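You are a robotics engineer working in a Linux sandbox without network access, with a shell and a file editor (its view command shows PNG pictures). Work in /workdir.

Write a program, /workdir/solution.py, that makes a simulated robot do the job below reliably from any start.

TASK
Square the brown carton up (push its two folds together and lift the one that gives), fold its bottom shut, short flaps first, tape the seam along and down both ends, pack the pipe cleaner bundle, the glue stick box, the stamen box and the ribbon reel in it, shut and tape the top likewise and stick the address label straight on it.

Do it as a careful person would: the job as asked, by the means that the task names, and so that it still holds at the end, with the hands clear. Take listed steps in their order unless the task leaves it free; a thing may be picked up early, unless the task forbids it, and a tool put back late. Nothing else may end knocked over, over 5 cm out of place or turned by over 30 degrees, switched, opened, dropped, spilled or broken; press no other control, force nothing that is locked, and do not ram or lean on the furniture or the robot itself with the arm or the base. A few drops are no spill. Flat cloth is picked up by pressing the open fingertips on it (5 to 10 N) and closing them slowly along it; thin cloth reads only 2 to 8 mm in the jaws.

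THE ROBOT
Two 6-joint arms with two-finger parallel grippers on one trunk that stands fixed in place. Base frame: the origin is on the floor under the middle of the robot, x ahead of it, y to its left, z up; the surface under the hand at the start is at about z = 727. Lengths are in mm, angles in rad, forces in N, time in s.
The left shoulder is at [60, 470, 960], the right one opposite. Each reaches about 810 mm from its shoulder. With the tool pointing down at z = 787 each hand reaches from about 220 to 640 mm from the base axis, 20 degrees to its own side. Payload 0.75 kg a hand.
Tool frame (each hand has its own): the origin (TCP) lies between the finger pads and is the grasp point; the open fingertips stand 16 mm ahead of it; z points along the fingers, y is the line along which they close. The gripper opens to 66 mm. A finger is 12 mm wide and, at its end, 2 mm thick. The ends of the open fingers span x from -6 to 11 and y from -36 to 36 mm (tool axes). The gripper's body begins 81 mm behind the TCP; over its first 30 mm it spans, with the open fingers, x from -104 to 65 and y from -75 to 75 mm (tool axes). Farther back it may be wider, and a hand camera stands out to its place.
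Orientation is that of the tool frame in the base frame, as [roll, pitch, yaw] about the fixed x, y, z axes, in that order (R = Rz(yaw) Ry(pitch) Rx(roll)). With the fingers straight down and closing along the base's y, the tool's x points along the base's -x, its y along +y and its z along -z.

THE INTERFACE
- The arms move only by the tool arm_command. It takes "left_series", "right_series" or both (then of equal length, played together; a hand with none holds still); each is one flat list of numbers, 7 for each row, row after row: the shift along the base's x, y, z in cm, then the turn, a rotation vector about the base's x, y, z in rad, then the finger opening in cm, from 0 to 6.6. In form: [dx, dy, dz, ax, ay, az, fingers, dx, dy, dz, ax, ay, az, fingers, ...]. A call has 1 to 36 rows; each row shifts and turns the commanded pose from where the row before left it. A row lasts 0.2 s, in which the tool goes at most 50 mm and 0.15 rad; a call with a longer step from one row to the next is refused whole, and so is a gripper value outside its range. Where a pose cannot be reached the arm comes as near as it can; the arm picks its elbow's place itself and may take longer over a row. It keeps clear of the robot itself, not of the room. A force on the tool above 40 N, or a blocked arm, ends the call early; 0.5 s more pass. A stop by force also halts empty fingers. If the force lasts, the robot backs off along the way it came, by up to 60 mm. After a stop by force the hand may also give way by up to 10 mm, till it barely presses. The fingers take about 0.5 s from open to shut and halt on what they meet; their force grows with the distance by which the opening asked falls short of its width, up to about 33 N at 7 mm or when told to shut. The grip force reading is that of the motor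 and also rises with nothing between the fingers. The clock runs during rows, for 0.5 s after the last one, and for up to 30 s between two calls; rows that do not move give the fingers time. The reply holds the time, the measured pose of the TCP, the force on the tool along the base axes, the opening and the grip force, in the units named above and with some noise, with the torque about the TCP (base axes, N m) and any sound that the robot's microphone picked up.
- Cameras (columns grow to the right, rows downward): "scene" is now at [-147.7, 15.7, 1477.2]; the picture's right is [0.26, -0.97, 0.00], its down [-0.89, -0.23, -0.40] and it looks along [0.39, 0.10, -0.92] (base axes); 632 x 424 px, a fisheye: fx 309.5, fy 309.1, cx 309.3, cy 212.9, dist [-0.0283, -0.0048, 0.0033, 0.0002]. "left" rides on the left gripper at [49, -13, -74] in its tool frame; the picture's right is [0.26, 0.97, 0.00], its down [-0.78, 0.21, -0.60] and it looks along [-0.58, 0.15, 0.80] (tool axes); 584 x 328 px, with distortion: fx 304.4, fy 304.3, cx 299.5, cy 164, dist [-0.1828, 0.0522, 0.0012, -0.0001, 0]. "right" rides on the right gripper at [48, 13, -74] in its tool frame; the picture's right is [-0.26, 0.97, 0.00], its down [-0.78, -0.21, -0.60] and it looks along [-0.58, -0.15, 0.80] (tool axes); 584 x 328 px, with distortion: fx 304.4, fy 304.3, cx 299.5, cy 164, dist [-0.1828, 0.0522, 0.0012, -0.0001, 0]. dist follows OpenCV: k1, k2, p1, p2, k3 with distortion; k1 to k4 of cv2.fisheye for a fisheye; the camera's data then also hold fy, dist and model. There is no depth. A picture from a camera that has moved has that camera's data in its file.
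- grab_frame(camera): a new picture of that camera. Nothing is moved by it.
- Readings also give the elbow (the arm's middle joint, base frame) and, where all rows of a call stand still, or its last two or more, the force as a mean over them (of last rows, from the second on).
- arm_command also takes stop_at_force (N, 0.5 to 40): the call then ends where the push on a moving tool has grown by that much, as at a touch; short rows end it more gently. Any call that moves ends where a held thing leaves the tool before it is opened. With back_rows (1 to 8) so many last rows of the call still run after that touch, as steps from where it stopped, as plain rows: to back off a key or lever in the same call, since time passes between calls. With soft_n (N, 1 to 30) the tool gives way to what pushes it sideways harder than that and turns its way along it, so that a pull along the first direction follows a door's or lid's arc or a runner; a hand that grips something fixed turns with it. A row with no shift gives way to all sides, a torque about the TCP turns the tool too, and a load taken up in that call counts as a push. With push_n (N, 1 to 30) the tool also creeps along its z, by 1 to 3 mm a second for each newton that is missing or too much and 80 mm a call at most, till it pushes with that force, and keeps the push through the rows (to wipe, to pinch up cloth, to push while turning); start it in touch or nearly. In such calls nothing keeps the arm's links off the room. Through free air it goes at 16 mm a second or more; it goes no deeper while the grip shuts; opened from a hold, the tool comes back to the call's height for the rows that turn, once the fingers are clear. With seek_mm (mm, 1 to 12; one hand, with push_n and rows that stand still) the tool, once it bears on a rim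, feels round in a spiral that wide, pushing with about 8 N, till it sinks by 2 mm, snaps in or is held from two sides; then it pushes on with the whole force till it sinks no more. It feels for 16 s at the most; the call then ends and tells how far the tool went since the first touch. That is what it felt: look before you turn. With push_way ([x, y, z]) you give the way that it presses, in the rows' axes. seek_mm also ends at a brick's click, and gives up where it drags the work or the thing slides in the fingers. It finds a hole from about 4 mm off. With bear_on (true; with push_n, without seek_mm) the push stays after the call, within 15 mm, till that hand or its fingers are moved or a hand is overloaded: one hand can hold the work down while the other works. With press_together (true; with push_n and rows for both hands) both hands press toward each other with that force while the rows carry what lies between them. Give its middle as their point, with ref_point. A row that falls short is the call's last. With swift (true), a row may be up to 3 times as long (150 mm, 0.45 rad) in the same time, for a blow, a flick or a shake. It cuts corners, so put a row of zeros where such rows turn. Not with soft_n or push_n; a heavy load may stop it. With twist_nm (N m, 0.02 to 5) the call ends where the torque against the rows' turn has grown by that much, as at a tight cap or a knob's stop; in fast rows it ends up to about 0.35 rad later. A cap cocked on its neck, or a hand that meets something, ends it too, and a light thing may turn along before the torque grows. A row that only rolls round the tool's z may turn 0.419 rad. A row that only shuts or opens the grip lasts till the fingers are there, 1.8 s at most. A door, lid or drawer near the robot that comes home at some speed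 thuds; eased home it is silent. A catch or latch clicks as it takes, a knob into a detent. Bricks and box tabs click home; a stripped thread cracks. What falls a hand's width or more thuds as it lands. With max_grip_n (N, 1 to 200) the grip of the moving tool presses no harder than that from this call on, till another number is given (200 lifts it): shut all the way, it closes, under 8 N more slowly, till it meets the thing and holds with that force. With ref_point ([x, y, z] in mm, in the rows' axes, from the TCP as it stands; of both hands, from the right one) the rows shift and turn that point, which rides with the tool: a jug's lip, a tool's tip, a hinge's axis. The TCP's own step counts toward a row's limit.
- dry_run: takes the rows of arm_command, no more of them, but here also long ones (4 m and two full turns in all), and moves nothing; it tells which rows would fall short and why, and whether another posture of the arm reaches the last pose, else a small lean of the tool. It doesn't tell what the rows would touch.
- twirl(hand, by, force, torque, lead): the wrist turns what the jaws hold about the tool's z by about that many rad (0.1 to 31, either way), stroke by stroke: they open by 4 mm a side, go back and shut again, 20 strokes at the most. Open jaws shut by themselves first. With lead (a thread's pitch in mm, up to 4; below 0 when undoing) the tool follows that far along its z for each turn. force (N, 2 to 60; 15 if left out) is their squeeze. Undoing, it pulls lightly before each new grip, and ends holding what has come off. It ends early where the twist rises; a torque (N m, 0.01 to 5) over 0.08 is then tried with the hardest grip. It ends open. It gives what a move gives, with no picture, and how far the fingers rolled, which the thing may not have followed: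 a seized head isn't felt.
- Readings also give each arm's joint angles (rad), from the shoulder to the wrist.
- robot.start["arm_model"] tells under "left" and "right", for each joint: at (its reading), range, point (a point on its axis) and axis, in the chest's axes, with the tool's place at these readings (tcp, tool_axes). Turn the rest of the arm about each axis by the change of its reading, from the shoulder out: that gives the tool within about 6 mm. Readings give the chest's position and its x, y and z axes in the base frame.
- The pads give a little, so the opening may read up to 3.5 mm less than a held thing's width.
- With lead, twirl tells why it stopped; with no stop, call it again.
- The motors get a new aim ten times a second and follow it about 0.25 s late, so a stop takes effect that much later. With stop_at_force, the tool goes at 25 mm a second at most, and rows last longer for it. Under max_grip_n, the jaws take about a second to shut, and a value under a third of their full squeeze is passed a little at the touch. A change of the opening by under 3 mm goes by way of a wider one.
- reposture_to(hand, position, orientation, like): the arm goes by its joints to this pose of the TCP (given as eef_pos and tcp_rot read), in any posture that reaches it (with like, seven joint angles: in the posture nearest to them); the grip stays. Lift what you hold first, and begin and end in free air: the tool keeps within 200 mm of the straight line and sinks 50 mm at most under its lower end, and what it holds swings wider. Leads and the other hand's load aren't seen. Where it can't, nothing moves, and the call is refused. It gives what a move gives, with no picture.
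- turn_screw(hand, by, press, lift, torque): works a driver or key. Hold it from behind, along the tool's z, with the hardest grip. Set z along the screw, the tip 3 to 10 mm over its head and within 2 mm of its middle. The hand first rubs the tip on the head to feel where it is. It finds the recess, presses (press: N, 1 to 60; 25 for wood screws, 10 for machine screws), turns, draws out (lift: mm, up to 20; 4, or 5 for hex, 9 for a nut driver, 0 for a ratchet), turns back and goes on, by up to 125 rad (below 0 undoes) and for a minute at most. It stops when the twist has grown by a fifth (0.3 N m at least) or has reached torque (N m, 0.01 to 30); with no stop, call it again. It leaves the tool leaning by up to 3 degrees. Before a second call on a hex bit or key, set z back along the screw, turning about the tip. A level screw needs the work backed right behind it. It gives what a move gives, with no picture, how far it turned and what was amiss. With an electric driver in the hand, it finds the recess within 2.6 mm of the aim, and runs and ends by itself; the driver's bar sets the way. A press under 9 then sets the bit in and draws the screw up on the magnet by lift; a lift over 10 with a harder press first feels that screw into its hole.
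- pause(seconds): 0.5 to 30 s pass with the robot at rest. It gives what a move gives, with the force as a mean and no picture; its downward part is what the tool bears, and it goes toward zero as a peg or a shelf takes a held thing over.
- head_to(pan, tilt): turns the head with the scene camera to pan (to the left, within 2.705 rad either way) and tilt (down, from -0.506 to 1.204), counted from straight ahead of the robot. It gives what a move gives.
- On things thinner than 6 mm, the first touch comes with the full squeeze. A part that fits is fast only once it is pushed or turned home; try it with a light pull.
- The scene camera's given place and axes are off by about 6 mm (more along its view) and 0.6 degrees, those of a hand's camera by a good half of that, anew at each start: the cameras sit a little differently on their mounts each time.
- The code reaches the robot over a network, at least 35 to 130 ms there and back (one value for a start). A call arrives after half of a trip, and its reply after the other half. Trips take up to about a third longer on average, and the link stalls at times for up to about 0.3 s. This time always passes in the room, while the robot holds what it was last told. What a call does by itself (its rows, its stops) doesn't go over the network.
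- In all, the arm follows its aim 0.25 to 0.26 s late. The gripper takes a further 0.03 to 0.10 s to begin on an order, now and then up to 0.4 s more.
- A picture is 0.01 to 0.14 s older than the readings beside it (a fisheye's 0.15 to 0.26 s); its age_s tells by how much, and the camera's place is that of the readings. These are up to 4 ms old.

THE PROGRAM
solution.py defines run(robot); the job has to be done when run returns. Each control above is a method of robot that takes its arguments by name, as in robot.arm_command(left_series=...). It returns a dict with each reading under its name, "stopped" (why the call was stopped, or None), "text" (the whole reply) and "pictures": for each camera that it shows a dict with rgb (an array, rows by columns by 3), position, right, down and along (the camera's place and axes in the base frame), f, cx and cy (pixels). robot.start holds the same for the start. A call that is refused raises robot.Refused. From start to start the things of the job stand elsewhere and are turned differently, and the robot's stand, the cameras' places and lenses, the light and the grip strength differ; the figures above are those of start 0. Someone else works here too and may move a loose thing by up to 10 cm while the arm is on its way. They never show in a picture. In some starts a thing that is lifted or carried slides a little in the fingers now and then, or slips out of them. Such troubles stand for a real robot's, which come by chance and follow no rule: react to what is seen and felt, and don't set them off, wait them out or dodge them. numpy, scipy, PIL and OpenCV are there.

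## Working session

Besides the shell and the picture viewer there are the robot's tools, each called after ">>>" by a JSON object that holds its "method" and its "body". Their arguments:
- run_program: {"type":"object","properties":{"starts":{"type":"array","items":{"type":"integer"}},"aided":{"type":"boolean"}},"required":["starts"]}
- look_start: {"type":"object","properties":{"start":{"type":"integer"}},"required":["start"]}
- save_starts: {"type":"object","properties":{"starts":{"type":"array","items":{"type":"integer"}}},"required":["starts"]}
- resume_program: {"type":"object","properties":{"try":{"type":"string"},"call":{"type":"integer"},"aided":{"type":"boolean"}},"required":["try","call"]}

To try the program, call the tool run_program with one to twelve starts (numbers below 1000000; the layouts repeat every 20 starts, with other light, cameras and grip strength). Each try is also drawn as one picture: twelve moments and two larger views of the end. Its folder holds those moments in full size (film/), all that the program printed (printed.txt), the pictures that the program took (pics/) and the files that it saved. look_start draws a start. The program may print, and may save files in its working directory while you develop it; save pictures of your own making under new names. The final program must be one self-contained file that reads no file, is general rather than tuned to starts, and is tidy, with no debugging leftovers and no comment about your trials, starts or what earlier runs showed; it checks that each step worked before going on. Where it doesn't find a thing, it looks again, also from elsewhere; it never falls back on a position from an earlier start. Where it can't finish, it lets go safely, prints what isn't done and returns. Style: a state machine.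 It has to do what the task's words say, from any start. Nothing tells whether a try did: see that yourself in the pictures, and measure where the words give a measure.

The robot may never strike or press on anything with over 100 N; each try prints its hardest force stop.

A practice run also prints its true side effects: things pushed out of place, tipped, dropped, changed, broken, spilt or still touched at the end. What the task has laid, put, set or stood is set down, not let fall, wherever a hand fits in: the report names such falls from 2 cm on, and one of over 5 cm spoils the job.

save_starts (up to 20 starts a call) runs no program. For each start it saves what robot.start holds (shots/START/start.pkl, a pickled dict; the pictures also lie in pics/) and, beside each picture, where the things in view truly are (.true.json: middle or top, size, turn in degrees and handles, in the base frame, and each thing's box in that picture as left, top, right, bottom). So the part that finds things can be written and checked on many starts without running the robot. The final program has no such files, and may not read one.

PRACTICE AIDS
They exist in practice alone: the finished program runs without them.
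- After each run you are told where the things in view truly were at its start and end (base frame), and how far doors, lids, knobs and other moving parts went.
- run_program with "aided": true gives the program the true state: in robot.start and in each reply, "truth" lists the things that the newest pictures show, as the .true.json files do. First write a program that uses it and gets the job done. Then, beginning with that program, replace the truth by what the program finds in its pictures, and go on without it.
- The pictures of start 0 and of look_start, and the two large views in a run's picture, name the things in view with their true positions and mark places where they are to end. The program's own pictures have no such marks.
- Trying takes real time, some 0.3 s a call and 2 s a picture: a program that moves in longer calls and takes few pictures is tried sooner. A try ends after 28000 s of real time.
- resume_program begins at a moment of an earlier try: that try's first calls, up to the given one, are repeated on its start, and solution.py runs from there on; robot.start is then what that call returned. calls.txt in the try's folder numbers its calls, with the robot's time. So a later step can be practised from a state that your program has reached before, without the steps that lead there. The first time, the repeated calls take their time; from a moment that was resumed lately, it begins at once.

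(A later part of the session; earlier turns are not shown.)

>>> {"method": "run_program", "body": {"starts": [0,1,2,3,6,7,9,11,12,15,17,18], "aided": true}}

```text
start 0: the program ran to its end; ended at 970 s after 414 calls; force stops 0; side effects: none; picture: runs/058_start0/film.png
truly, at the start (base frame, mm): pipe cleaner bundle middle [330.0, -2.0, 737.0], turned 11.0 degrees; brown carton inside top [340.0, -203.0, 805.0], turned -123.0 degrees; glue stick box middle [234.0, 61.0, 734.0], turned 0.0 degrees; stamen box middle [258.0, 133.0, 739.0], turned -83.0 degrees; ribbon reel middle [342.0, 101.0, 737.0], turned -41.0 degrees; address label middle [465.0, 23.0, 800.0], turned -96.0 degrees; brown carton left wall middle [394.0, -201.0, 735.0], turned to 2.0 degrees (shut 90.0, open 0.0); brown carton left top flap middle [465.0, -247.0, 735.0], turned to 0.0 degrees (shut 90.0, open 0.0); brown carton left bottom flap middle [322.0, -156.0, 735.0], turned to 0.0 degrees (shut 90.0, open 0.0); brown carton front top flap middle [452.0, -275.0, 729.0], turned to 0.0 degrees (shut 90.0, open 0.0); brown carton front bottom flap middle [303.0, -179.0, 729.0], turned to 0.0 degrees (shut 90.0, open 0.0); brown carton back wall middle [297.0, -353.0, 738.0], turned to 178.0 degrees (shut 90.0, open 0.0); brown carton back top flap middle [372.0, -401.0, 738.0], turned to 0.0 degrees (shut 90.0, open 0.0); brown carton back bottom flap middle [222.0, -305.0, 738.0], turned to 0.0 degrees (shut 90.0, open 0.0); label feeder middle [503.0, 19.0, 762.0], turned -96.0 degrees; carton leaflet middle [689.0, -287.0, 858.0], turned -92.0 degrees
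truly, at the end (base frame, mm): brown carton middle [449.0, -199.0, 779.0], turned -81.0 degrees; pipe cleaner bundle middle [382.0, -272.0, 747.0], turned -170.0 degrees; stamen box middle [344.0, -215.0, 744.0], turned 100.0 degrees; ribbon reel middle [401.0, -207.0, 743.0], turned -94.0 degrees; address label middle [465.0, 23.0, 800.0], turned -96.0 degrees; brown carton left top flap middle [364.0, -144.0, 837.0], turned to 73.0 degrees (shut 90.0, open 0.0); brown carton right top flap middle [384.0, -283.0, 837.0], turned to 73.6 degrees (shut 90.0, open 0.0); brown carton left wall middle [357.0, -108.0, 779.0], turned to 87.7 degrees (shut 90.0, open 0.0); blue tape gun middle [400.0, -610.0, 754.0], turned 5.0 degrees; brown carton right wall middle [391.0, -319.0, 779.0], turned to 87.7 degrees (shut 90.0, open 0.0); label feeder middle [503.0, 19.0, 762.0], turned -96.0 degrees; brown carton back top flap middle [267.0, -233.0, 850.0], turned to -58.3 degrees (shut 90.0, open 0.0); brown carton front top flap middle [478.0, -194.0, 855.0], turned to -48.8 degrees (shut 90.0, open 0.0); brown carton left bottom flap middle [365.0, -145.0, 732.0], turned to 89.7 degrees (shut 90.0, open 0.0); brown carton back wall middle [299.0, -228.0, 779.0], turned to 92.3 degrees (shut 90.0, open 0.0); brown carton right bottom flap middle [383.0, -282.0, 732.0], turned to 89.7 degrees (shut 90.0, open 0.0)
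truly, parts that move: brown carton left wall turns from 90 (shut) to 0 (open) degrees: 2 at the start, 2 to 135 on the way, 87.7 at the end; brown carton left top flap turns from 90 (shut) to 0 (open) degrees: 0 at the start, -0.1 to 129.9 on the way, 73 at the end; brown carton left bottom flap turns from 90 (shut) to 0 (open) degrees: 0 at the start, 0 to 130.3 on the way, 89.7 at the end; brown carton front top flap turns from 90 (shut) to 0 (open) degrees: 0 at the start, -97.6 to 1.8 on the way, -48.8 at the end; brown carton front bottom flap turns from 90 (shut) to 0 (open) degrees: 0 at the start, -0.3 to 90.3 on the way, 90 at the end; brown carton back wall turns from 90 (shut) to 0 (open) degrees: 178 at the start, 45 to 178 on the way, 92.3 at the end; brown carton back top flap turns from 90 (shut) to 0 (open) degrees: 0 at the start, -101.5 to 3.4 on the way, -58.3 at the end; brown carton back bottom flap turns from 90 (shut) to 0 (open) degrees: 0 at the start, -0.9 to 90.3 on the way, 90 at the end

start 1: the program ran to its end; ended at 881 s after 404 calls; force stops 0; side effects: none; picture: runs/058_start1/film.png
truly, at the start (base frame, mm): brown carton middle [507.0, -274.0, 729.0], turned -110.0 degrees; pipe cleaner bundle middle [333.0, -119.0, 739.0], turned 82.0 degrees; brown carton inside top [465.0, -259.0, 805.0], turned -110.0 degrees; glue stick box middle [422.0, 11.0, 734.0], turned -7.0 degrees; stamen box middle [305.0, 27.0, 739.0], turned -109.0 degrees; ribbon reel middle [455.0, -67.0, 737.0], turned -19.0 degrees; address label middle [559.0, 26.0, 800.0], turned -68.0 degrees; brown carton back bottom flap middle [373.0, -385.0, 738.0], turned to 0.0 degrees (shut 90.0, open 0.0); brown carton back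 wall middle [456.0, -415.0, 738.0], turned to 178.0 degrees (shut 90.0, open 0.0); brown carton front bottom flap middle [423.0, -244.0, 729.0], turned to 0.0 degrees (shut 90.0, open 0.0); brown carton left bottom flap middle [437.0, -217.0, 735.0], turned to 0.0 degrees (shut 90.0, open 0.0); brown carton left wall middle [517.0, -246.0, 735.0], turned to 2.0 degrees (shut 90.0, open 0.0); brown carton back top flap middle [540.0, -445.0, 738.0], turned to 0.0 degrees (shut 90.0, open 0.0); brown carton front top flap middle [591.0, -304.0, 729.0], turned to 0.0 degrees (shut 90.0, open 0.0); brown carton left top flap middle [597.0, -274.0, 735.0], turned to 0.0 degrees (shut 90.0, open 0.0); label feeder middle [594.0, 40.0, 762.0], turned -68.0 degrees
truly, at the end (base frame, mm): brown carton middle [451.0, -198.0, 779.0], turned -89.0 degrees; pipe cleaner bundle middle [377.0, -252.0, 747.0], turned -180.0 degrees; brown carton inside top [375.0, -199.0, 735.0], turned -89.0 degrees; glue stick box middle [549.0, -341.0, 736.0], turned 43.0 degrees; stamen box middle [305.0, 27.0, 739.0], turned -109.0 degrees; ribbon reel middle [371.0, -4.0, 737.0], turned 8.0 degrees; address label middle [559.0, 26.0, 800.0], turned -68.0 degrees; brown carton right top flap middle [376.0, -309.0, 864.0], turned to 0.0 degrees (shut 90.0, open 0.0); brown carton back top flap middle [291.0, -206.0, 868.0], turned to -10.6 degrees (shut 90.0, open 0.0); brown carton right wall middle [376.0, -309.0, 779.0], turned to 87.5 degrees (shut 90.0, open 0.0)
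truly, parts that move: brown carton back bottom flap turns from 90 (shut) to 0 (open) degrees: 0 at the start, -1.4 to 90.3 on the way, 90 at the end; brown carton back wall turns from 90 (shut) to 0 (open) degrees: 178 at the start, 45 to 178 on the way, 92.5 at the end; brown carton front bottom flap turns from 90 (shut) to 0 (open) degrees: 0 at the start, 0 to 90.3 on the way, 90 at the end; brown carton left bottom flap turns from 90 (shut) to 0 (open) degrees: 0 at the start, 0 to 129.7 on the way, 89.7 at the end; brown carton left wall turns from 90 (shut) to 0 (open) degrees: 2 at the start, 2 to 135 on the way, 87.5 at the end; brown carton back top flap turns from 90 (shut) to 0 (open) degrees: 0 at the start, -21.4 to 3.7 on the way, -10.6 at the end; brown carton front top flap turns from 90 (shut) to 0 (open) degrees: 0 at the start, -100.9 to 1.9 on the way, -50.2 at the end; brown carton left top flap turns from 90 (shut) to 0 (open) degrees: 0 at the start, -30.9 to 0 on the way, -10.5 at the end

start 2: the program ran to its end; ended at 1526 s after 649 calls; force stops 0; side effects: none; picture: runs/058_start2/film.png
truly, at the start (base frame, mm): brown carton middle [412.0, -217.0, 729.0], turned -116.0 degrees; pipe cleaner bundle middle [299.0, -30.0, 737.0], turned -2.0 degrees; brown carton inside top [372.0, -197.0, 805.0], turned -116.0 degrees; glue stick box middle [226.0, 39.0, 734.0], turned 4.0 degrees; stamen box middle [236.0, -129.0, 741.0], turned 90.0 degrees; ribbon reel middle [265.0, 121.0, 737.0], turned -143.0 degrees; address label middle [478.0, 71.0, 800.0], turned -79.0 degrees; brown carton back wall middle [346.0, -352.0, 738.0], turned to 178.0 degrees (shut 90.0, open 0.0); brown carton left wall middle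 [425.0, -190.0, 735.0], turned to 2.0 degrees (shut 90.0, open 0.0); brown carton front top flap middle [492.0, -256.0, 729.0], turned to 0.0 degrees (shut 90.0, open 0.0); brown carton back top flap middle [426.0, -391.0, 738.0], turned to 0.0 degrees (shut 90.0, open 0.0); brown carton left top flap middle [501.0, -227.0, 735.0], turned to 0.0 degrees (shut 90.0, open 0.0); brown carton front bottom flap middle [332.0, -178.0, 729.0], turned to 0.0 degrees (shut 90.0, open 0.0); brown carton left bottom flap middle [349.0, -153.0, 735.0], turned to 0.0 degrees (shut 90.0, open 0.0); brown carton back bottom flap middle [266.0, -312.0, 738.0], turned to 0.0 degrees (shut 90.0, open 0.0); label feeder middle [516.0, 78.0, 762.0], turned -79.0 degrees
truly, at the end (base frame, mm): brown carton middle [415.0, -153.0, 779.0], turned -47.0 degrees; address label middle [379.0, -173.0, 832.0], turned -137.0 degrees; blue tape gun middle [388.0, -599.0, 754.0], turned 9.0 degrees; hamper tray middle [316.0, 340.0, 740.0], turned -90.0 degrees; brown carton back top flap middle [332.0, -233.0, 830.0], turned to 89.9 degrees (shut 90.0, open 0.0); brown carton back wall middle [304.0, -259.0, 779.0], turned to 90.6 degrees (shut 90.0, open 0.0); brown carton right wall middle [433.0, -284.0, 779.0], turned to 89.4 degrees (shut 90.0, open 0.0); brown carton front top flap middle [388.0, -180.0, 830.0], turned to 90.0 degrees (shut 90.0, open 0.0); brown carton left top flap middle [313.0, -156.0, 826.0], turned to 89.7 degrees (shut 90.0, open 0.0)
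truly, parts that move: brown carton back wall turns from 90 (shut) to 0 (open) degrees: 178 at the start, 45 to 178 on the way, 90.6 at the end; brown carton left wall turns from 90 (shut) to 0 (open) degrees: 2 at the start, 2 to 135 on the way, 89.4 at the end; brown carton front top flap turns from 90 (shut) to 0 (open) degrees: 0 at the start, -95.6 to 90 on the way, 90 at the end; brown carton back top flap turns from 90 (shut) to 0 (open) degrees: 0 at the start, -92.6 to 90.3 on the way, 89.9 at the end; brown carton left top flap turns from 90 (shut) to 0 (open) degrees: 0 at the start, 0 to 130 on the way, 89.7 at the end; brown carton front bottom flap turns from 90 (shut) to 0 (open) degrees: 0 at the start, 0 to 90.3 on the way, 89.9 at the end; brown carton left bottom flap turns from 90 (shut) to 0 (open) degrees: 0 at the start, -0.1 to 129.9 on the way, 89.7 at the end; brown carton back bottom flap turns from 90 (shut) to 0 (open) degrees: 0 at the start, -1.3 to 90.3 on the way, 89.9 at the end

start 3: the program ran to its end; ended at 1008 s after 463 calls; force stops 0; side effects: none; picture: runs/058_start3/film.png
truly, at the start (base frame, mm): brown carton middle [453.0, -197.0, 729.0], turned -94.0 degrees; pipe cleaner bundle middle [411.0, 34.0, 737.0], turned -2.0 degrees; brown carton inside top [408.0, -194.0, 805.0], turned -94.0 degrees; glue stick box middle [355.0, 89.0, 734.0], turned 0.0 degrees; stamen box middle [351.0, 151.0, 739.0], turned -8.0 degrees; ribbon reel middle [456.0, 103.0, 737.0], turned 170.0 degrees; address label middle [557.0, 93.0, 800.0], turned -92.0 degrees; brown carton left bottom flap middle [370.0, -161.0, 735.0], turned to 0.0 degrees (shut 90.0, open 0.0); brown carton front bottom flap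 middle [364.0, -191.0, 729.0], turned to 0.0 degrees (shut 90.0, open 0.0); brown carton left wall middle [454.0, -167.0, 735.0], turned to 2.0 degrees (shut 90.0, open 0.0); brown carton back bottom flap middle [355.0, -341.0, 738.0], turned to 0.0 degrees (shut 90.0, open 0.0); brown carton back wall middle [443.0, -346.0, 738.0], turned to 178.0 degrees (shut 90.0, open 0.0); brown carton left top flap middle [539.0, -172.0, 735.0], turned to 0.0 degrees (shut 90.0, open 0.0); brown carton front top flap middle [541.0, -202.0, 729.0], turned to 0.0 degrees (shut 90.0, open 0.0); brown carton back top flap middle [532.0, -352.0, 738.0], turned to 0.0 degrees (shut 90.0, open 0.0); label feeder middle [595.0, 92.0, 762.0], turned -92.0 degrees
truly, at the end (base frame, mm): brown carton middle [440.0, -197.0, 779.0], turned -79.0 degrees; pipe cleaner bundle middle [378.0, -267.0, 747.0], turned 13.0 degrees; stamen box middle [332.0, -222.0, 744.0], turned 13.0 degrees; ribbon reel middle [398.0, -205.0, 743.0], turned 94.0 degrees; address label middle [557.0, 93.0, 800.0], turned -92.0 degrees; brown carton right top flap middle [377.0, -284.0, 837.0], turned to 73.5 degrees (shut 90.0, open 0.0); brown carton left top flap middle [353.0, -145.0, 837.0], turned to 72.8 degrees (shut 90.0, open 0.0); blue tape gun middle [451.0, -545.0, 754.0], turned 11.0 degrees; brown carton right wall middle [385.0, -320.0, 779.0], turned to 87.5 degrees (shut 90.0, open 0.0); brown carton left wall middle [344.0, -110.0, 779.0], turned to 87.5 degrees (shut 90.0, open 0.0); brown carton back top flap middle [259.0, -239.0, 851.0], turned to -56.0 degrees (shut 90.0, open 0.0); brown carton front top flap middle [467.0, -191.0, 856.0], turned to -47.3 degrees (shut 90.0, open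 0.0); brown carton back wall middle [290.0, -233.0, 779.0], turned to 92.5 degrees (shut 90.0, open 0.0); brown carton right bottom flap middle [377.0, -282.0, 732.0], turned to 89.7 degrees (shut 90.0, open 0.0); brown carton left bottom flap middle [353.0, -147.0, 732.0], turned to 89.7 degrees (shut 90.0, open 0.0); label feeder middle [595.0, 92.0, 762.0], turned -92.0 degrees
truly, parts that move: brown carton left bottom flap turns from 90 (shut) to 0 (open) degrees: 0 at the start, 0 to 129.8 on the way, 89.7 at the end; brown carton front bottom flap turns from 90 (shut) to 0 (open) degrees: 0 at the start, 0 to 90.3 on the way, 90 at the end; brown carton left wall turns from 90 (shut) to 0 (open) degrees: 2 at the start, 2 to 135 on the way, 87.5 at the end; brown carton back bottom flap turns from 90 (shut) to 0 (open) degrees: 0 at the start, -1 to 90.3 on the way, 90 at the end; brown carton back wall turns from 90 (shut) to 0 (open) degrees: 178 at the start, 45 to 178 on the way, 92.5 at the end; brown carton left top flap turns from 90 (shut) to 0 (open) degrees: 0 at the start, 0 to 129.7 on the way, 72.8 at the end; brown carton front top flap turns from 90 (shut) to 0 (open) degrees: 0 at the start, -95.7 to 3.8 on the way, -47.3 at the end; brown carton back top flap turns from 90 (shut) to 0 (open) degrees: 0 at the start, -98.6 to 5 on the way, -56 at the end

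start 6: the program ran to its end; ended at 915 s after 412 calls; force stops 0; side effects: none; picture: runs/058_start6/film.png
truly, at the start (base frame, mm): brown carton middle [446.0, -249.0, 729.0], turned -96.0 degrees; pipe cleaner bundle middle [337.0, -72.0, 737.0], turned -166.0 degrees; brown carton inside top [402.0, -244.0, 805.0], turned -96.0 degrees; glue stick box middle [398.0, 50.0, 734.0], turned -78.0 degrees; stamen box middle [310.0, 91.0, 739.0], turned -92.0 degrees; ribbon reel middle [302.0, 16.0, 737.0], turned 155.0 degrees; address label middle [468.0, 52.0, 800.0], turned -90.0 degrees; brown carton front bottom flap middle [358.0, -239.0, 729.0], turned to 0.0 degrees (shut 90.0, open 0.0); brown carton back bottom flap middle [341.0, -388.0, 738.0], turned to 0.0 degrees (shut 90.0, open 0.0); brown carton left bottom flap middle [365.0, -210.0, 735.0], turned to 0.0 degrees (shut 90.0, open 0.0); brown carton back wall middle [429.0, -398.0, 738.0], turned to 178.0 degrees (shut 90.0, open 0.0); brown carton left wall middle [449.0, -219.0, 735.0], turned to 2.0 degrees (shut 90.0, open 0.0); label feeder middle [506.0, 52.0, 762.0], turned -90.0 degrees; brown carton front top flap middle [534.0, -259.0, 729.0], turned to 0.0 degrees (shut 90.0, open 0.0); brown carton left top flap middle [534.0, -229.0, 735.0], turned to 0.0 degrees (shut 90.0, open 0.0); brown carton back top flap middle [517.0, -408.0, 738.0], turned to 0.0 degrees (shut 90.0, open 0.0)
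truly, at the end (base frame, mm): brown carton middle [444.0, -204.0, 779.0], turned -83.0 degrees; pipe cleaner bundle middle [372.0, -274.0, 747.0], turned -173.0 degrees; glue stick box middle [357.0, -154.0, 743.0], turned 8.0 degrees; stamen box middle [332.0, -221.0, 744.0], turned 5.0 degrees; ribbon reel middle [398.0, -210.0, 743.0], turned 139.0 degrees; address label middle [468.0, 52.0, 800.0], turned -90.0 degrees; brown carton left top flap middle [361.0, -146.0, 837.0], turned to 73.2 degrees (shut 90.0, open 0.0); brown carton right top flap middle [376.0, -286.0, 837.0], turned to 73.1 degrees (shut 90.0, open 0.0); brown carton left wall middle [354.0, -110.0, 779.0], turned to 87.6 degrees (shut 90.0, open 0.0); brown carton right wall middle [382.0, -322.0, 779.0], turned to 87.6 degrees (shut 90.0, open 0.0); label feeder middle [506.0, 52.0, 762.0], turned -90.0 degrees; blue tape gun middle [382.0, -660.0, 754.0], turned 10.0 degrees; brown carton back top flap middle [260.0, -233.0, 851.0], turned to -57.5 degrees (shut 90.0, open 0.0); brown carton front top flap middle [472.0, -200.0, 855.0], turned to -48.8 degrees (shut 90.0, open 0.0); brown carton left bottom flap middle [361.0, -148.0, 732.0], turned to 89.7 degrees (shut 90.0, open 0.0); brown carton right bottom flap middle [375.0, -285.0, 732.0], turned to 89.7 degrees (shut 90.0, open 0.0)
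truly, parts that move: brown carton front bottom flap turns from 90 (shut) to 0 (open) degrees: 0 at the start, 0 to 90.3 on the way, 90 at the end; brown carton back bottom flap turns from 90 (shut) to 0 (open) degrees: 0 at the start, -0.8 to 90.3 on the way, 90 at the end; brown carton left bottom flap turns from 90 (shut) to 0 (open) degrees: 0 at the start, 0 to 130.3 on the way, 89.7 at the end; brown carton back wall turns from 90 (shut) to 0 (open) degrees: 178 at the start, 45 to 178 on the way, 92.4 at the end; brown carton left wall turns from 90 (shut) to 0 (open) degrees: 2 at the start, 2 to 135 on the way, 87.6 at the end; brown carton front top flap turns from 90 (shut) to 0 (open) degrees: 0 at the start, -98.1 to 2.6 on the way, -48.8 at the end; brown carton left top flap turns from 90 (shut) to 0 (open) degrees: 0 at the start, -2.1 to 130.4 on the way, 73.2 at the end; brown carton back top flap turns from 90 (shut) to 0 (open) degrees: 0 at the start, -101.7 to 4.6 on the way, -57.5 at the end

start 7: the program ran to its end; ended at 1184 s after 533 calls; force stops 0; side effects: none; picture: runs/058_start7/film.png
truly, at the start (base frame, mm): brown carton middle [388.0, -304.0, 729.0], turned -78.0 degrees; pipe cleaner bundle middle [313.0, -68.0, 737.0], turned -3.0 degrees; brown carton inside top [345.0, -313.0, 805.0], turned -78.0 degrees; glue stick box middle [304.0, -11.0, 734.0], turned -1.0 degrees; stamen box middle [291.0, 66.0, 739.0], turned -165.0 degrees; ribbon reel middle [386.0, 75.0, 737.0], turned 41.0 degrees; address label middle [513.0, -22.0, 800.0], turned -87.0 degrees; brown carton back wall middle [418.0, -451.0, 738.0], turned to 178.0 degrees (shut 90.0, open 0.0); label feeder middle [551.0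, -20.0, 762.0], turned -87.0 degrees; brown carton back bottom flap middle [331.0, -469.0, 738.0], turned to 0.0 degrees (shut 90.0, open 0.0); brown carton back top flap middle [505.0, -433.0, 738.0], turned to 0.0 degrees (shut 90.0, open 0.0); brown carton left wall middle [382.0, -275.0, 735.0], turned to 2.0 degrees (shut 90.0, open 0.0); brown carton front bottom flap middle [301.0, -322.0, 729.0], turned to 0.0 degrees (shut 90.0, open 0.0); brown carton left bottom flap middle [299.0, -292.0, 735.0], turned to 0.0 degrees (shut 90.0, open 0.0); brown carton front top flap middle [475.0, -286.0, 729.0], turned to 0.0 degrees (shut 90.0, open 0.0); brown carton left top flap middle [466.0, -258.0, 735.0], turned to 0.0 degrees (shut 90.0, open 0.0)
truly, at the end (base frame, mm): brown carton middle [419.0, -149.0, 779.0], turned -46.0 degrees; address label middle [385.0, -169.0, 832.0], turned -135.0 degrees; brown carton back top flap middle [338.0, -231.0, 830.0], turned to 89.9 degrees (shut 90.0, open 0.0); brown carton back wall middle [310.0, -257.0, 779.0], turned to 90.7 degrees (shut 90.0, open 0.0); brown carton right top flap middle [412.0, -252.0, 826.0], turned to 89.7 degrees (shut 90.0, open 0.0); blue tape gun middle [456.0, -656.0, 754.0], turned 11.0 degrees; hamper tray middle [366.0, 290.0, 740.0], turned -90.0 degrees; brown carton right wall middle [439.0, -280.0, 779.0], turned to 89.3 degrees (shut 90.0, open 0.0); brown carton left top flap middle [317.0, -154.0, 826.0], turned to 89.7 degrees (shut 90.0, open 0.0); brown carton front top flap middle [392.0, -175.0, 830.0], turned to 89.9 degrees (shut 90.0, open 0.0)
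truly, parts that move: brown carton back wall turns from 90 (shut) to 0 (open) degrees: 178 at the start, 45 to 178 on the way, 90.7 at the end; brown carton back bottom flap turns from 90 (shut) to 0 (open) degrees: 0 at the start, -0.9 to 90.3 on the way, 89.9 at the end; brown carton back top flap turns from 90 (shut) to 0 (open) degrees: 0 at the start, -97.1 to 90.3 on the way, 89.9 at the end; brown carton left wall turns from 90 (shut) to 0 (open) degrees: 2 at the start, 2 to 135 on the way, 89.3 at the end; brown carton front bottom flap turns from 90 (shut) to 0 (open) degrees: 0 at the start, -0.2 to 90.3 on the way, 89.9 at the end; brown carton left bottom flap turns from 90 (shut) to 0 (open) degrees: 0 at the start, 0 to 130.3 on the way, 89.7 at the end; brown carton front top flap turns from 90 (shut) to 0 (open) degrees: 0 at the start, -98.4 to 90.1 on the way, 89.9 at the end; brown carton left top flap turns from 90 (shut) to 0 (open) degrees: 0 at the start, 0 to 129.8 on the way, 89.7 at the end

start 9: the program ran to its end; ended at 866 s after 397 calls; force stops 1, the hardest at 42 N; side effects: none; picture: runs/058_start9/film.png
truly, at the start (base frame, mm): brown carton middle [333.0, -205.0, 729.0], turned -90.0 degrees; pipe cleaner bundle middle [343.0, -56.0, 739.0], turned -169.0 degrees; brown carton inside top [288.0, -205.0, 805.0], turned -90.0 degrees; glue stick box middle [298.0, 42.0, 734.0], turned -136.0 degrees; stamen box middle [233.0, 132.0, 739.0], turned -86.0 degrees; ribbon reel middle [333.0, 132.0, 737.0], turned -90.0 degrees; address label middle [456.0, 45.0, 800.0], turned -90.0 degrees; brown carton back top flap middle [422.0, -355.0, 738.0], turned to 0.0 degrees (shut 90.0, open 0.0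); label feeder middle [494.0, 45.0, 762.0], turned -90.0 degrees; brown carton back wall middle [333.0, -355.0, 738.0], turned to 178.0 degrees (shut 90.0, open 0.0); brown carton front top flap middle [422.0, -205.0, 729.0], turned to 0.0 degrees (shut 90.0, open 0.0); brown carton left top flap middle [418.0, -175.0, 735.0], turned to 0.0 degrees (shut 90.0, open 0.0); brown carton left wall middle [333.0, -175.0, 735.0], turned to 2.0 degrees (shut 90.0, open 0.0); brown carton back bottom flap middle [244.0, -355.0, 738.0], turned to 0.0 degrees (shut 90.0, open 0.0); brown carton left bottom flap middle [248.0, -175.0, 735.0], turned to 0.0 degrees (shut 90.0, open 0.0); carton leaflet middle [727.0, -300.0, 858.0], turned -90.0 degrees
truly, at the end (base frame, mm): brown carton middle [429.0, -195.0, 779.0], turned -88.0 degrees; pipe cleaner bundle middle [348.0, -254.0, 747.0], turned -179.0 degrees; brown carton inside top [352.0, -198.0, 735.0], turned -88.0 degrees; glue stick box middle [343.0, -145.0, 743.0], turned -178.0 degrees; stamen box middle [233.0, 132.0, 739.0], turned -86.0 degrees; ribbon reel middle [333.0, 132.0, 737.0], turned -90.0 degrees; address label middle [456.0, 45.0, 800.0], turned -90.0 degrees; brown carton right top flap middle [356.0, -304.0, 864.0], turned to 0.0 degrees (shut 90.0, open 0.0); blue tape gun middle [366.0, -610.0, 754.0], turned 9.0 degrees; brown carton right wall middle [355.0, -304.0, 779.0], turned to 90.0 degrees (shut 90.0, open 0.0); hamper tray middle [316.0, 340.0, 740.0], turned -90.0 degrees; brown carton back top flap middle [243.0, -201.0, 850.0], turned to -58.4 degrees (shut 90.0, open 0.0); brown carton back wall middle [276.0, -200.0, 779.0], turned to 90.0 degrees (shut 90.0, open 0.0); brown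 carton right bottom flap middle [354.0, -266.0, 732.0], turned to 89.7 degrees (shut 90.0, open 0.0)
truly, parts that move: brown carton back top flap turns from 90 (shut) to 0 (open) degrees: 0 at the start, -101.6 to 3.5 on the way, -58.4 at the end; brown carton back wall turns from 90 (shut) to 0 (open) degrees: 178 at the start, 45 to 178 on the way, 90 at the end; brown carton front top flap turns from 90 (shut) to 0 (open) degrees: 0 at the start, -98.4 to 3.9 on the way, -49.7 at the end; brown carton left top flap turns from 90 (shut) to 0 (open) degrees: 0 at the start, 0 to 0 on the way, 0 at the end; brown carton left wall turns from 90 (shut) to 0 (open) degrees: 2 at the start, 2 to 135 on the way, 90 at the end; brown carton back bottom flap turns from 90 (shut) to 0 (open) degrees: 0 at the start, -2.7 to 90.3 on the way, 90 at the end; brown carton left bottom flap turns from 90 (shut) to 0 (open) degrees: 0 at the start, 0 to 129.8 on the way, 89.7 at the end; brown carton front bottom flap turns from 90 (shut) to 0 (open) degrees: 0 at the start, 0 to 90.3 on the way, 90.1 at the end

start 11: the program ran to its end; ended at 1139 s after 500 calls; force stops 0; side effects: none; picture: runs/058_start11/film.png
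truly, at the start (base frame, mm): brown carton middle [421.0, -89.0, 729.0], turned -68.0 degrees; pipe cleaner bundle middle [367.0, 139.0, 737.0], turned 1.0 degrees; brown carton inside top [380.0, -106.0, 805.0], turned -68.0 degrees; glue stick box middle [387.0, 199.0, 734.0], turned -2.0 degrees; stamen box middle [298.0, 289.0, 739.0], turned -7.0 degrees; ribbon reel middle [407.0, 283.0, 737.0], turned 26.0 degrees; address label middle [481.0, 233.0, 800.0], turned -93.0 degrees; label feeder middle [519.0, 231.0, 762.0], turned -93.0 degrees; brown carton left bottom flap middle [331.0, -93.0, 735.0], turned to 0.0 degrees (shut 90.0, open 0.0); hamper tray middle [416.0, 490.0, 740.0], turned -90.0 degrees; brown carton front bottom flap middle [339.0, -122.0, 729.0], turned to 0.0 degrees (shut 90.0, open 0.0); brown carton left wall middle [410.0, -61.0, 735.0], turned to 2.0 degrees (shut 90.0, open 0.0); brown carton left top flap middle [488.0, -29.0, 735.0], turned to 0.0 degrees (shut 90.0, open 0.0); brown carton front top flap middle [503.0, -56.0, 729.0], turned to 0.0 degrees (shut 90.0, open 0.0); blue face cloth middle [639.0, 532.0, 740.0], its own corners [[697.0, 576.0, 726.0], [661.0, 630.0, 727.0], [600.0, 437.0, 726.0], [710.0, 489.0, 727.0]], 33% lying open; brown carton back bottom flap middle [395.0, -261.0, 738.0], turned to 0.0 degrees (shut 90.0, open 0.0)
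truly, at the end (base frame, mm): brown carton middle [442.0, -152.0, 780.0], turned -79.0 degrees; pipe cleaner bundle middle [372.0, -218.0, 747.0], turned -175.0 degrees; stamen box middle [334.0, -167.0, 744.0], turned 10.0 degrees; ribbon reel middle [414.0, -155.0, 743.0], turned 59.0 degrees; address label middle [481.0, 233.0, 800.0], turned -93.0 degrees; hamper tray middle [416.0, 490.0, 740.0], turned -90.0 degrees; brown carton right top flap middle [379.0, -235.0, 837.0], turned to 73.6 degrees (shut 90.0, open 0.0); brown carton back top flap middle [260.0, -187.0, 852.0], turned to -54.0 degrees (shut 90.0, open 0.0); brown carton right wall middle [386.0, -271.0, 780.0], turned to 89.9 degrees (shut 90.0, open 0.0); blue tape gun middle [467.0, -449.0, 754.0], turned 9.0 degrees; brown carton back wall middle [291.0, -181.0, 779.0], turned to 90.1 degrees (shut 90.0, open 0.0)
truly, parts that move: brown carton left bottom flap turns from 90 (shut) to 0 (open) degrees: 0 at the start, 0 to 129.7 on the way, 89.7 at the end; brown carton front bottom flap turns from 90 (shut) to 0 (open) degrees: 0 at the start, 0 to 90.3 on the way, 89.9 at the end; brown carton left wall turns from 90 (shut) to 0 (open) degrees: 2 at the start, 2 to 135 on the way, 89.9 at the end; brown carton left top flap turns from 90 (shut) to 0 (open) degrees: 0 at the start, 0 to 129.6 on the way, 72.7 at the end; brown carton front top flap turns from 90 (shut) to 0 (open) degrees: 0 at the start, -35.1 to 2.2 on the way, -16.4 at the end; brown carton back bottom flap turns from 90 (shut) to 0 (open) degrees: 0 at the start, -1 to 90.3 on the way, 89.9 at the end; brown carton back wall turns from 90 (shut) to 0 (open) degrees: 178 at the start, 45 to 178 on the way, 90.1 at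 the end; brown carton back top flap turns from 90 (shut) to 0 (open) degrees: 0 at the start, -99.8 to 4 on the way, -54 at the end

start 12: the program ran to its end; ended at 901 s after 407 calls; force stops 0; side effects: none; picture: runs/058_start12/film.png
truly, at the start (base frame, mm): brown carton middle [373.0, -198.0, 729.0], turned -91.0 degrees; pipe cleaner bundle middle [393.0, -8.0, 739.0], turned -36.0 degrees; brown carton inside top [329.0, -198.0, 805.0], turned -91.0 degrees; glue stick box middle [321.0, 139.0, 734.0], turned -9.0 degrees; stamen box middle [427.0, 111.0, 739.0], turned -167.0 degrees; ribbon reel middle [577.0, 37.0, 737.0], turned 5.0 degrees; address label middle [518.0, 145.0, 800.0], turned -93.0 degrees; brown carton back top flap middle [461.0, -349.0, 738.0], turned to 0.0 degrees (shut 90.0, open 0.0); brown carton back wall middle [372.0, -348.0, 738.0], turned to 178.0 degrees (shut 90.0, open 0.0); brown carton front top flap middle [462.0, -199.0, 729.0], turned to 0.0 degrees (shut 90.0, open 0.0); brown carton left top flap middle [459.0, -169.0, 735.0], turned to 0.0 degrees (shut 90.0, open 0.0); brown carton left wall middle [374.0, -168.0, 735.0], turned to 2.0 degrees (shut 90.0, open 0.0); brown carton back bottom flap middle [283.0, -347.0, 738.0], turned to 0.0 degrees (shut 90.0, open 0.0); blue tape gun middle [520.0, -559.0, 754.0], turned 13.0 degrees; label feeder middle [556.0, 143.0, 762.0], turned -93.0 degrees; brown carton front bottom flap middle [285.0, -197.0, 729.0], turned to 0.0 degrees (shut 90.0, open 0.0)
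truly, at the end (base frame, mm): brown carton middle [419.0, -198.0, 779.0], turned -87.0 degrees; pipe cleaner bundle middle [346.0, -255.0, 747.0], turned 3.0 degrees; brown carton inside top [343.0, -202.0, 735.0], turned -87.0 degrees; glue stick box middle [338.0, -148.0, 743.0], turned 3.0 degrees; stamen box middle [309.0, -206.0, 744.0], turned -87.0 degrees; ribbon reel middle [645.0, 47.0, 737.0], turned 4.0 degrees; address label middle [518.0, 145.0, 800.0], turned -93.0 degrees; brown carton right top flap middle [349.0, -309.0, 864.0], turned to -0.0 degrees (shut 90.0, open 0.0); brown carton back top flap middle [233.0, -209.0, 850.0], turned to -57.7 degrees (shut 90.0, open 0.0); brown carton right wall middle [348.0, -309.0, 779.0], turned to 89.8 degrees (shut 90.0, open 0.0); hamper tray middle [416.0, 390.0, 740.0], turned -90.0 degrees
truly, parts that move: brown carton back top flap turns from 90 (shut) to 0 (open) degrees: 0 at the start, -100.6 to 3.5 on the way, -57.7 at the end; brown carton back wall turns from 90 (shut) to 0 (open) degrees: 178 at the start, 45 to 178 on the way, 90.2 at the end; brown carton front top flap turns from 90 (shut) to 0 (open) degrees: 0 at the start, -98.6 to 3.3 on the way, -48.8 at the end; brown carton left top flap turns from 90 (shut) to 0 (open) degrees: 0 at the start, 0 to 0 on the way, 0 at the end; brown carton left wall turns from 90 (shut) to 0 (open) degrees: 2 at the start, 2 to 135 on the way, 89.8 at the end; brown carton back bottom flap turns from 90 (shut) to 0 (open) degrees: 0 at the start, -1 to 90.3 on the way, 90 at the end; brown carton front bottom flap turns from 90 (shut) to 0 (open) degrees: 0 at the start, -0.3 to 90.3 on the way, 90 at the end; brown carton left bottom flap turns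 from 90 (shut) to 0 (open) degrees: 0 at the start, 0 to 129.7 on the way, 89.7 at the end

start 15: the program ran to its end; ended at 910 s after 406 calls; force stops 0; side effects: none; picture: runs/058_start15/film.png
truly, at the start (base frame, mm): brown carton middle [367.0, -201.0, 729.0], turned -79.0 degrees; pipe cleaner bundle middle [287.0, 31.0, 737.0], turned -5.0 degrees; brown carton inside top [324.0, -209.0, 805.0], turned -79.0 degrees; glue stick box middle [394.0, 100.0, 734.0], turned 8.0 degrees; stamen box middle [279.0, 183.0, 739.0], turned -82.0 degrees; ribbon reel middle [289.0, 109.0, 737.0], turned -78.0 degrees; address label middle [530.0, 61.0, 800.0], turned -89.0 degrees; brown carton back wall middle [395.0, -349.0, 738.0], turned to 178.0 degrees (shut 90.0, open 0.0); brown carton back top flap middle [482.0, -332.0, 738.0], turned to 0.0 degrees (shut 90.0, open 0.0); brown carton front top flap middle [455.0, -185.0, 729.0], turned to 0.0 degrees (shut 90.0, open 0.0); brown carton left top flap middle [445.0, -156.0, 735.0], turned to 0.0 degrees (shut 90.0, open 0.0); brown carton left wall middle [362.0, -172.0, 735.0], turned to 2.0 degrees (shut 90.0, open 0.0); brown carton back bottom flap middle [308.0, -365.0, 738.0], turned to 0.0 degrees (shut 90.0, open 0.0); brown carton front bottom flap middle [280.0, -218.0, 729.0], turned to 0.0 degrees (shut 90.0, open 0.0); brown carton left bottom flap middle [278.0, -187.0, 735.0], turned to 0.0 degrees (shut 90.0, open 0.0); carton leaflet middle [750.0, -246.0, 858.0], turned -81.0 degrees
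truly, at the end (base frame, mm): brown carton middle [446.0, -197.0, 779.0], turned -79.0 degrees; pipe cleaner bundle middle [383.0, -274.0, 747.0], turned 9.0 degrees; glue stick box middle [357.0, -161.0, 743.0], turned 11.0 degrees; stamen box middle [340.0, -222.0, 745.0], turned 11.0 degrees; ribbon reel middle [405.0, -208.0, 743.0], turned 155.0 degrees; address label middle [530.0, 61.0, 800.0], turned -89.0 degrees; brown carton left top flap middle [357.0, -143.0, 837.0], turned to 73.0 degrees (shut 90.0, open 0.0); brown carton left wall middle [349.0, -108.0, 779.0], turned to 90.1 degrees (shut 90.0, open 0.0); brown carton back top flap middle [262.0, -234.0, 848.0], turned to -62.1 degrees (shut 90.0, open 0.0); brown carton right top flap middle [385.0, -281.0, 837.0], turned to 73.4 degrees (shut 90.0, open 0.0); brown carton back wall middle [295.0, -227.0, 780.0], turned to 89.9 degrees (shut 90.0, open 0.0); brown carton front top flap middle [475.0, -192.0, 855.0], turned to -49.5 degrees (shut 90.0, open 0.0); brown carton left bottom flap middle [357.0, -145.0, 733.0], turned to 89.7 degrees (shut 90.0, open 0.0); brown carton back bottom flap middle [333.0, -220.0, 729.0], turned to 89.9 degrees (shut 90.0, open 0.0); brown carton right wall middle [392.0, -317.0, 779.0], turned to 90.1 degrees (shut 90.0, open 0.0); brown carton front bottom flap middle [409.0, -205.0, 729.0], turned to 90.0 degrees (shut 90.0, open 0.0)
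truly, parts that move: brown carton back wall turns from 90 (shut) to 0 (open) degrees: 178 at the start, 45 to 178 on the way, 89.9 at the end; brown carton back top flap turns from 90 (shut) to 0 (open) degrees: 0 at the start, -107.9 to 3.4 on the way, -62.1 at the end; brown carton front top flap turns from 90 (shut) to 0 (open) degrees: 0 at the start, -99.2 to 4.8 on the way, -49.5 at the end; brown carton left top flap turns from 90 (shut) to 0 (open) degrees: 0 at the start, 0 to 129.8 on the way, 73 at the end; brown carton left wall turns from 90 (shut) to 0 (open) degrees: 2 at the start, 2 to 135 on the way, 90.1 at the end; brown carton back bottom flap turns from 90 (shut) to 0 (open) degrees: 0 at the start, -4.1 to 90.3 on the way, 89.9 at the end; brown carton front bottom flap turns from 90 (shut) to 0 (open) degrees: 0 at the start, -1 to 90.3 on the way, 90 at the end; brown carton left bottom flap turns from 90 (shut) to 0 (open) degrees: 0 at the start, 0 to 130 on the way, 89.7 at the end

start 17: the program ran to its end; ended at 247 s after 132 calls; force stops 0; side effects: none; picture: runs/058_start17/film.png
truly, at the start (base frame, mm): brown carton middle [433.0, -255.0, 729.0], turned -90.0 degrees; pipe cleaner bundle middle [428.0, -82.0, 737.0], turned -10.0 degrees; brown carton inside top [388.0, -255.0, 805.0], turned -90.0 degrees; glue stick box middle [363.0, 5.0, 734.0], turned -2.0 degrees; stamen box middle [349.0, 73.0, 739.0], turned -169.0 degrees; ribbon reel middle [466.0, 69.0, 737.0], turned -58.0 degrees; address label middle [556.0, -5.0, 800.0], turned -90.0 degrees; brown carton left bottom flap middle [348.0, -225.0, 735.0], turned to 0.0 degrees (shut 90.0, open 0.0); brown carton front bottom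 flap middle [344.0, -255.0, 729.0], turned to 0.0 degrees (shut 90.0, open 0.0); brown carton left wall middle [433.0, -225.0, 735.0], turned to 2.0 degrees (shut 90.0, open 0.0); brown carton back bottom flap middle [344.0, -405.0, 738.0], turned to 0.0 degrees (shut 90.0, open 0.0); label feeder middle [594.0, -5.0, 762.0], turned -90.0 degrees; hamper tray middle [416.0, 290.0, 740.0], turned -90.0 degrees; brown carton back wall middle [433.0, -405.0, 738.0], turned to 178.0 degrees (shut 90.0, open 0.0); brown carton left top flap middle [518.0, -225.0, 735.0], turned to 0.0 degrees (shut 90.0, open 0.0); brown carton front top flap middle [522.0, -255.0, 729.0], turned to 0.0 degrees (shut 90.0, open 0.0)
truly, at the end (base frame, mm): brown carton middle [433.0, -255.0, 729.0], turned -90.0 degrees; pipe cleaner bundle middle [428.0, -82.0, 737.0], turned -10.0 degrees; brown carton inside top [388.0, -255.0, 805.0], turned -90.0 degrees; glue stick box middle [363.0, 5.0, 734.0], turned -2.0 degrees; stamen box middle [349.0, 73.0, 739.0], turned -169.0 degrees; ribbon reel middle [466.0, 69.0, 737.0], turned -58.0 degrees; address label middle [556.0, -5.0, 800.0], turned -90.0 degrees; brown carton back bottom flap middle [344.0, -405.0, 738.0], turned to 0.0 degrees (shut 90.0, open 0.0); brown carton back wall middle [433.0, -405.0, 738.0], turned to 178.0 degrees (shut 90.0, open 0.0); blue tape gun middle [462.0, -661.0, 754.0], turned 10.0 degrees; brown carton front bottom flap middle [344.0, -255.0, 729.0], turned to 0.0 degrees (shut 90.0, open 0.0); hamper tray middle [416.0, 290.0, 740.0], turned -90.0 degrees; brown carton back top flap middle [522.0, -405.0, 738.0], turned to 0.0 degrees (shut 90.0, open 0.0)
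truly, parts that move: brown carton left bottom flap turns from 90 (shut) to 0 (open) degrees: 0 at the start, 0 to 0 on the way, 0 at the end; brown carton front bottom flap turns from 90 (shut) to 0 (open) degrees: 0 at the start, 0 to 0 on the way, 0 at the end; brown carton left wall turns from 90 (shut) to 0 (open) degrees: 2 at the start, 2 to 2 on the way, 2 at the end; brown carton back bottom flap turns from 90 (shut) to 0 (open) degrees: 0 at the start, 0 to 0 on the way, 0 at the end; brown carton back wall turns from 90 (shut) to 0 (open) degrees: 178 at the start, 178 to 178 on the way, 178 at the end; brown carton left top flap turns from 90 (shut) to 0 (open) degrees: 0 at the start, 0 to 0 on the way, 0 at the end; brown carton front top flap turns from 90 (shut) to 0 (open) degrees: 0 at the start, 0 to 0 on the way, 0 at the end; brown carton back top flap turns from 90 (shut) to 0 (open) degrees: 0 at the start, 0 to 0 on the way, 0 at the end

start 18: the program ran to its end; ended at 1135 s after 510 calls; force stops 0; side effects: none; picture: runs/058_start18/film.png
truly, at the start (base frame, mm): brown carton middle [388.0, -274.0, 729.0], turned -102.0 degrees; pipe cleaner bundle middle [363.0, -79.0, 739.0], turned 21.0 degrees; brown carton inside top [344.0, -265.0, 805.0], turned -102.0 degrees; glue stick box middle [383.0, 15.0, 734.0], turned 10.0 degrees; stamen box middle [243.0, -32.0, 739.0], turned -81.0 degrees; ribbon reel middle [396.0, 88.0, 737.0], turned -88.0 degrees; address label middle [501.0, -27.0, 800.0], turned -101.0 degrees; brown carton left wall middle [394.0, -244.0, 735.0], turned to 2.0 degrees (shut 90.0, open 0.0); brown carton left bottom flap middle [311.0, -227.0, 735.0], turned to 0.0 degrees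 (shut 90.0, open 0.0); brown carton front bottom flap middle [301.0, -255.0, 729.0], turned to 0.0 degrees (shut 90.0, open 0.0); brown carton left top flap middle [477.0, -262.0, 735.0], turned to 0.0 degrees (shut 90.0, open 0.0); brown carton front top flap middle [475.0, -292.0, 729.0], turned to 0.0 degrees (shut 90.0, open 0.0); brown carton back wall middle [357.0, -420.0, 738.0], turned to 178.0 degrees (shut 90.0, open 0.0); brown carton back bottom flap middle [270.0, -402.0, 738.0], turned to 0.0 degrees (shut 90.0, open 0.0); label feeder middle [539.0, -34.0, 762.0], turned -101.0 degrees; brown carton back top flap middle [444.0, -439.0, 738.0], turned to 0.0 degrees (shut 90.0, open 0.0)
truly, at the end (base frame, mm): brown carton middle [443.0, -196.0, 779.0], turned -79.0 degrees; pipe cleaner bundle middle [376.0, -268.0, 747.0], turned -170.0 degrees; glue stick box middle [354.0, -157.0, 743.0], turned 10.0 degrees; stamen box middle [330.0, -219.0, 744.0], turned -82.0 degrees; address label middle [501.0, -27.0, 800.0], turned -101.0 degrees; brown carton left top flap middle [354.0, -142.0, 837.0], turned to 72.9 degrees (shut 90.0, open 0.0); brown carton left wall middle [347.0, -106.0, 779.0], turned to 89.9 degrees (shut 90.0, open 0.0); brown carton back top flap middle [262.0, -232.0, 851.0], turned to -56.2 degrees (shut 90.0, open 0.0); brown carton right top flap middle [382.0, -280.0, 837.0], turned to 73.6 degrees (shut 90.0, open 0.0); brown carton back wall middle [293.0, -226.0, 779.0], turned to 90.1 degrees (shut 90.0, open 0.0); brown carton front top flap middle [472.0, -190.0, 855.0], turned to -48.6 degrees (shut 90.0, open 0.0); brown carton left bottom flap middle [355.0, -144.0, 732.0], turned to 89.7 degrees (shut 90.0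, open 0.0); brown carton back bottom flap middle [330.0, -219.0, 729.0], turned to 90.0 degrees (shut 90.0, open 0.0); brown carton right wall middle [389.0, -316.0, 779.0], turned to 89.9 degrees (shut 90.0, open 0.0); brown carton front bottom flap middle [406.0, -203.0, 729.0], turned to 90.0 degrees (shut 90.0, open 0.0); brown carton right bottom flap middle [381.0, -278.0, 732.0], turned to 89.7 degrees (shut 90.0, open 0.0)
truly, parts that move: brown carton left wall turns from 90 (shut) to 0 (open) degrees: 2 at the start, 2 to 135 on the way, 89.9 at the end; brown carton left bottom flap turns from 90 (shut) to 0 (open) degrees: 0 at the start, 0 to 130.1 on the way, 89.7 at the end; brown carton front bottom flap turns from 90 (shut) to 0 (open) degrees: 0 at the start, -0.1 to 90.3 on the way, 90 at the end; brown carton left top flap turns from 90 (shut) to 0 (open) degrees: 0 at the start, 0 to 130.2 on the way, 72.9 at the end; brown carton front top flap turns from 90 (shut) to 0 (open) degrees: 0 at the start, -97.9 to 2.9 on the way, -48.6 at the end; brown carton back wall turns from 90 (shut) to 0 (open) degrees: 178 at the start, 45 to 178 on the way, 90.1 at the end; brown carton back bottom flap turns from 90 (shut) to 0 (open) degrees: 0 at the start, -1.7 to 90.3 on the way, 90 at the end; brown carton back top flap turns from 90 (shut) to 0 (open) degrees: 0 at the start, -99.1 to 6 on the way, -56.2 at the end
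```

```bash
cd /workdir/dev; ./fl 058 120 6
```

```text
-- 058_start0
#289 704s pack: the fingers missed the glue stick box
#298 723s check_packed: the glue stick box is not in the carton
#395 941s fold_long_flaps: the near flap is not between the fingers
#402 953s fold_long_flaps: the left arm would run into a joint's stop
#409 962s fold_long_flaps: the left arm would run into a joint's stop
-- 058_start1
#40 92s   TEXT [] stopped in row 3 (right hand): the held thing left the tool; the commanded pose is now the measured on
#40 92s make_room: stopped in row 3 (right hand): the held thing left the tool; the commanded pose is now the measured o
#339 760s pack: cannot find the glue stick box
#359 796s pack: cannot find the glue stick box
#379 832s pack: cannot find the glue stick box
#399 871s pack: cannot find the glue stick box
-- 058_start11
#442 1022s fold_long_flaps: the near flap is not between the fingers
#453 1045s fold_long_flaps: the near flap is not between the fingers
#476 1086s fold_long_flaps: the near flap is not between the fingers
#485 1105s fold_long_flaps: the left arm would run into a joint's stop
#494 1125s fold_long_flaps: the left arm would run into a joint's stop
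#500 1139s Not done: shut and tape its top; stick the label on straight
-- 058_start12
#35 81s make_room: the ribbon reel is no longer where it was
#170 394s tape: the tape does not stick to the carton's end
#189 439s check_gun: the tape gun was not in its place
#200 468s check_tape: the tape does not cover the seam
#402 893s pack: cannot get any item within the right hand's reach
-- 058_start15
#323 733s pack: the fingers missed the ribbon reel
#331 748s check_packed: the ribbon reel is not in the carton
#368 836s fold_long_flaps: the near flap is not between the fingers
#379 861s fold_long_flaps: the near flap is not between the fingers
#401 902s fold_long_flaps: the near flap is not between the fingers
-- 058_start17
#46 100s make_room: cannot find the stamen box
#66 135s make_room: cannot find the stamen box
#86 170s make_room: cannot find the stamen box
#106 204s make_room: cannot find the stamen box
#126 239s make_room: cannot find the stamen box
#132 247s Not done: square the carton up; shut and tape its bottom; pack the items; shut and tape its top; stick the lab
-- 058_start18
#50 121s make_room: the stamen box is no longer where it was
#61 150s make_room: the stamen box is no longer where it was
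#243 556s tape: the roller does not meet the carton's end
#260 598s check_tape: the tape does not cover the seam
#505 1129s fold_long_flaps: the near flap is not between the fingers
-- 058_start2
#246 620s check_tape: the tape does not cover the seam
#649 1526s The job is done.
-- 058_start3
#188 452s check_tape: the tape does not cover the seam
#437 970s fold_long_flaps: the near flap is not between the fingers
#444 982s fold_long_flaps: the left arm would run into a joint's stop
#451 991s fold_long_flaps: the left arm would run into a joint's stop
#458 1000s fold_long_flaps: the left arm would run into a joint's stop
-- 058_start6
#299 704s pack: the fingers missed the pipe cleaner bundle
#386 878s fold_long_flaps: the near flap is not between the fingers
#393 890s fold_long_flaps: the left arm would run into a joint's stop
#400 899s fold_long_flaps: the left arm would run into a joint's stop
#407 907s fold_long_flaps: the left arm would run into a joint's stop
-- 058_start7
#354 809s fold_long_flaps: the near flap is not between the fingers
#365 832s fold_long_flaps: the near flap is not between the fingers
#533 1184s The job is done.
-- 058_start9
#291 656s pack: stopped in row 4 (left hand): the force on the tool passed its limit at 42 N (the readings are from afte
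#361 785s pack: the stamen box is no longer where it was
#371 808s pack: the stamen box is no longer where it was
#381 830s pack: the stamen box is no longer where it was
#391 852s pack: the stamen box is no longer where it was
#397 866s Not done: pack the items; shut and tape its top; stick the label on straight
```

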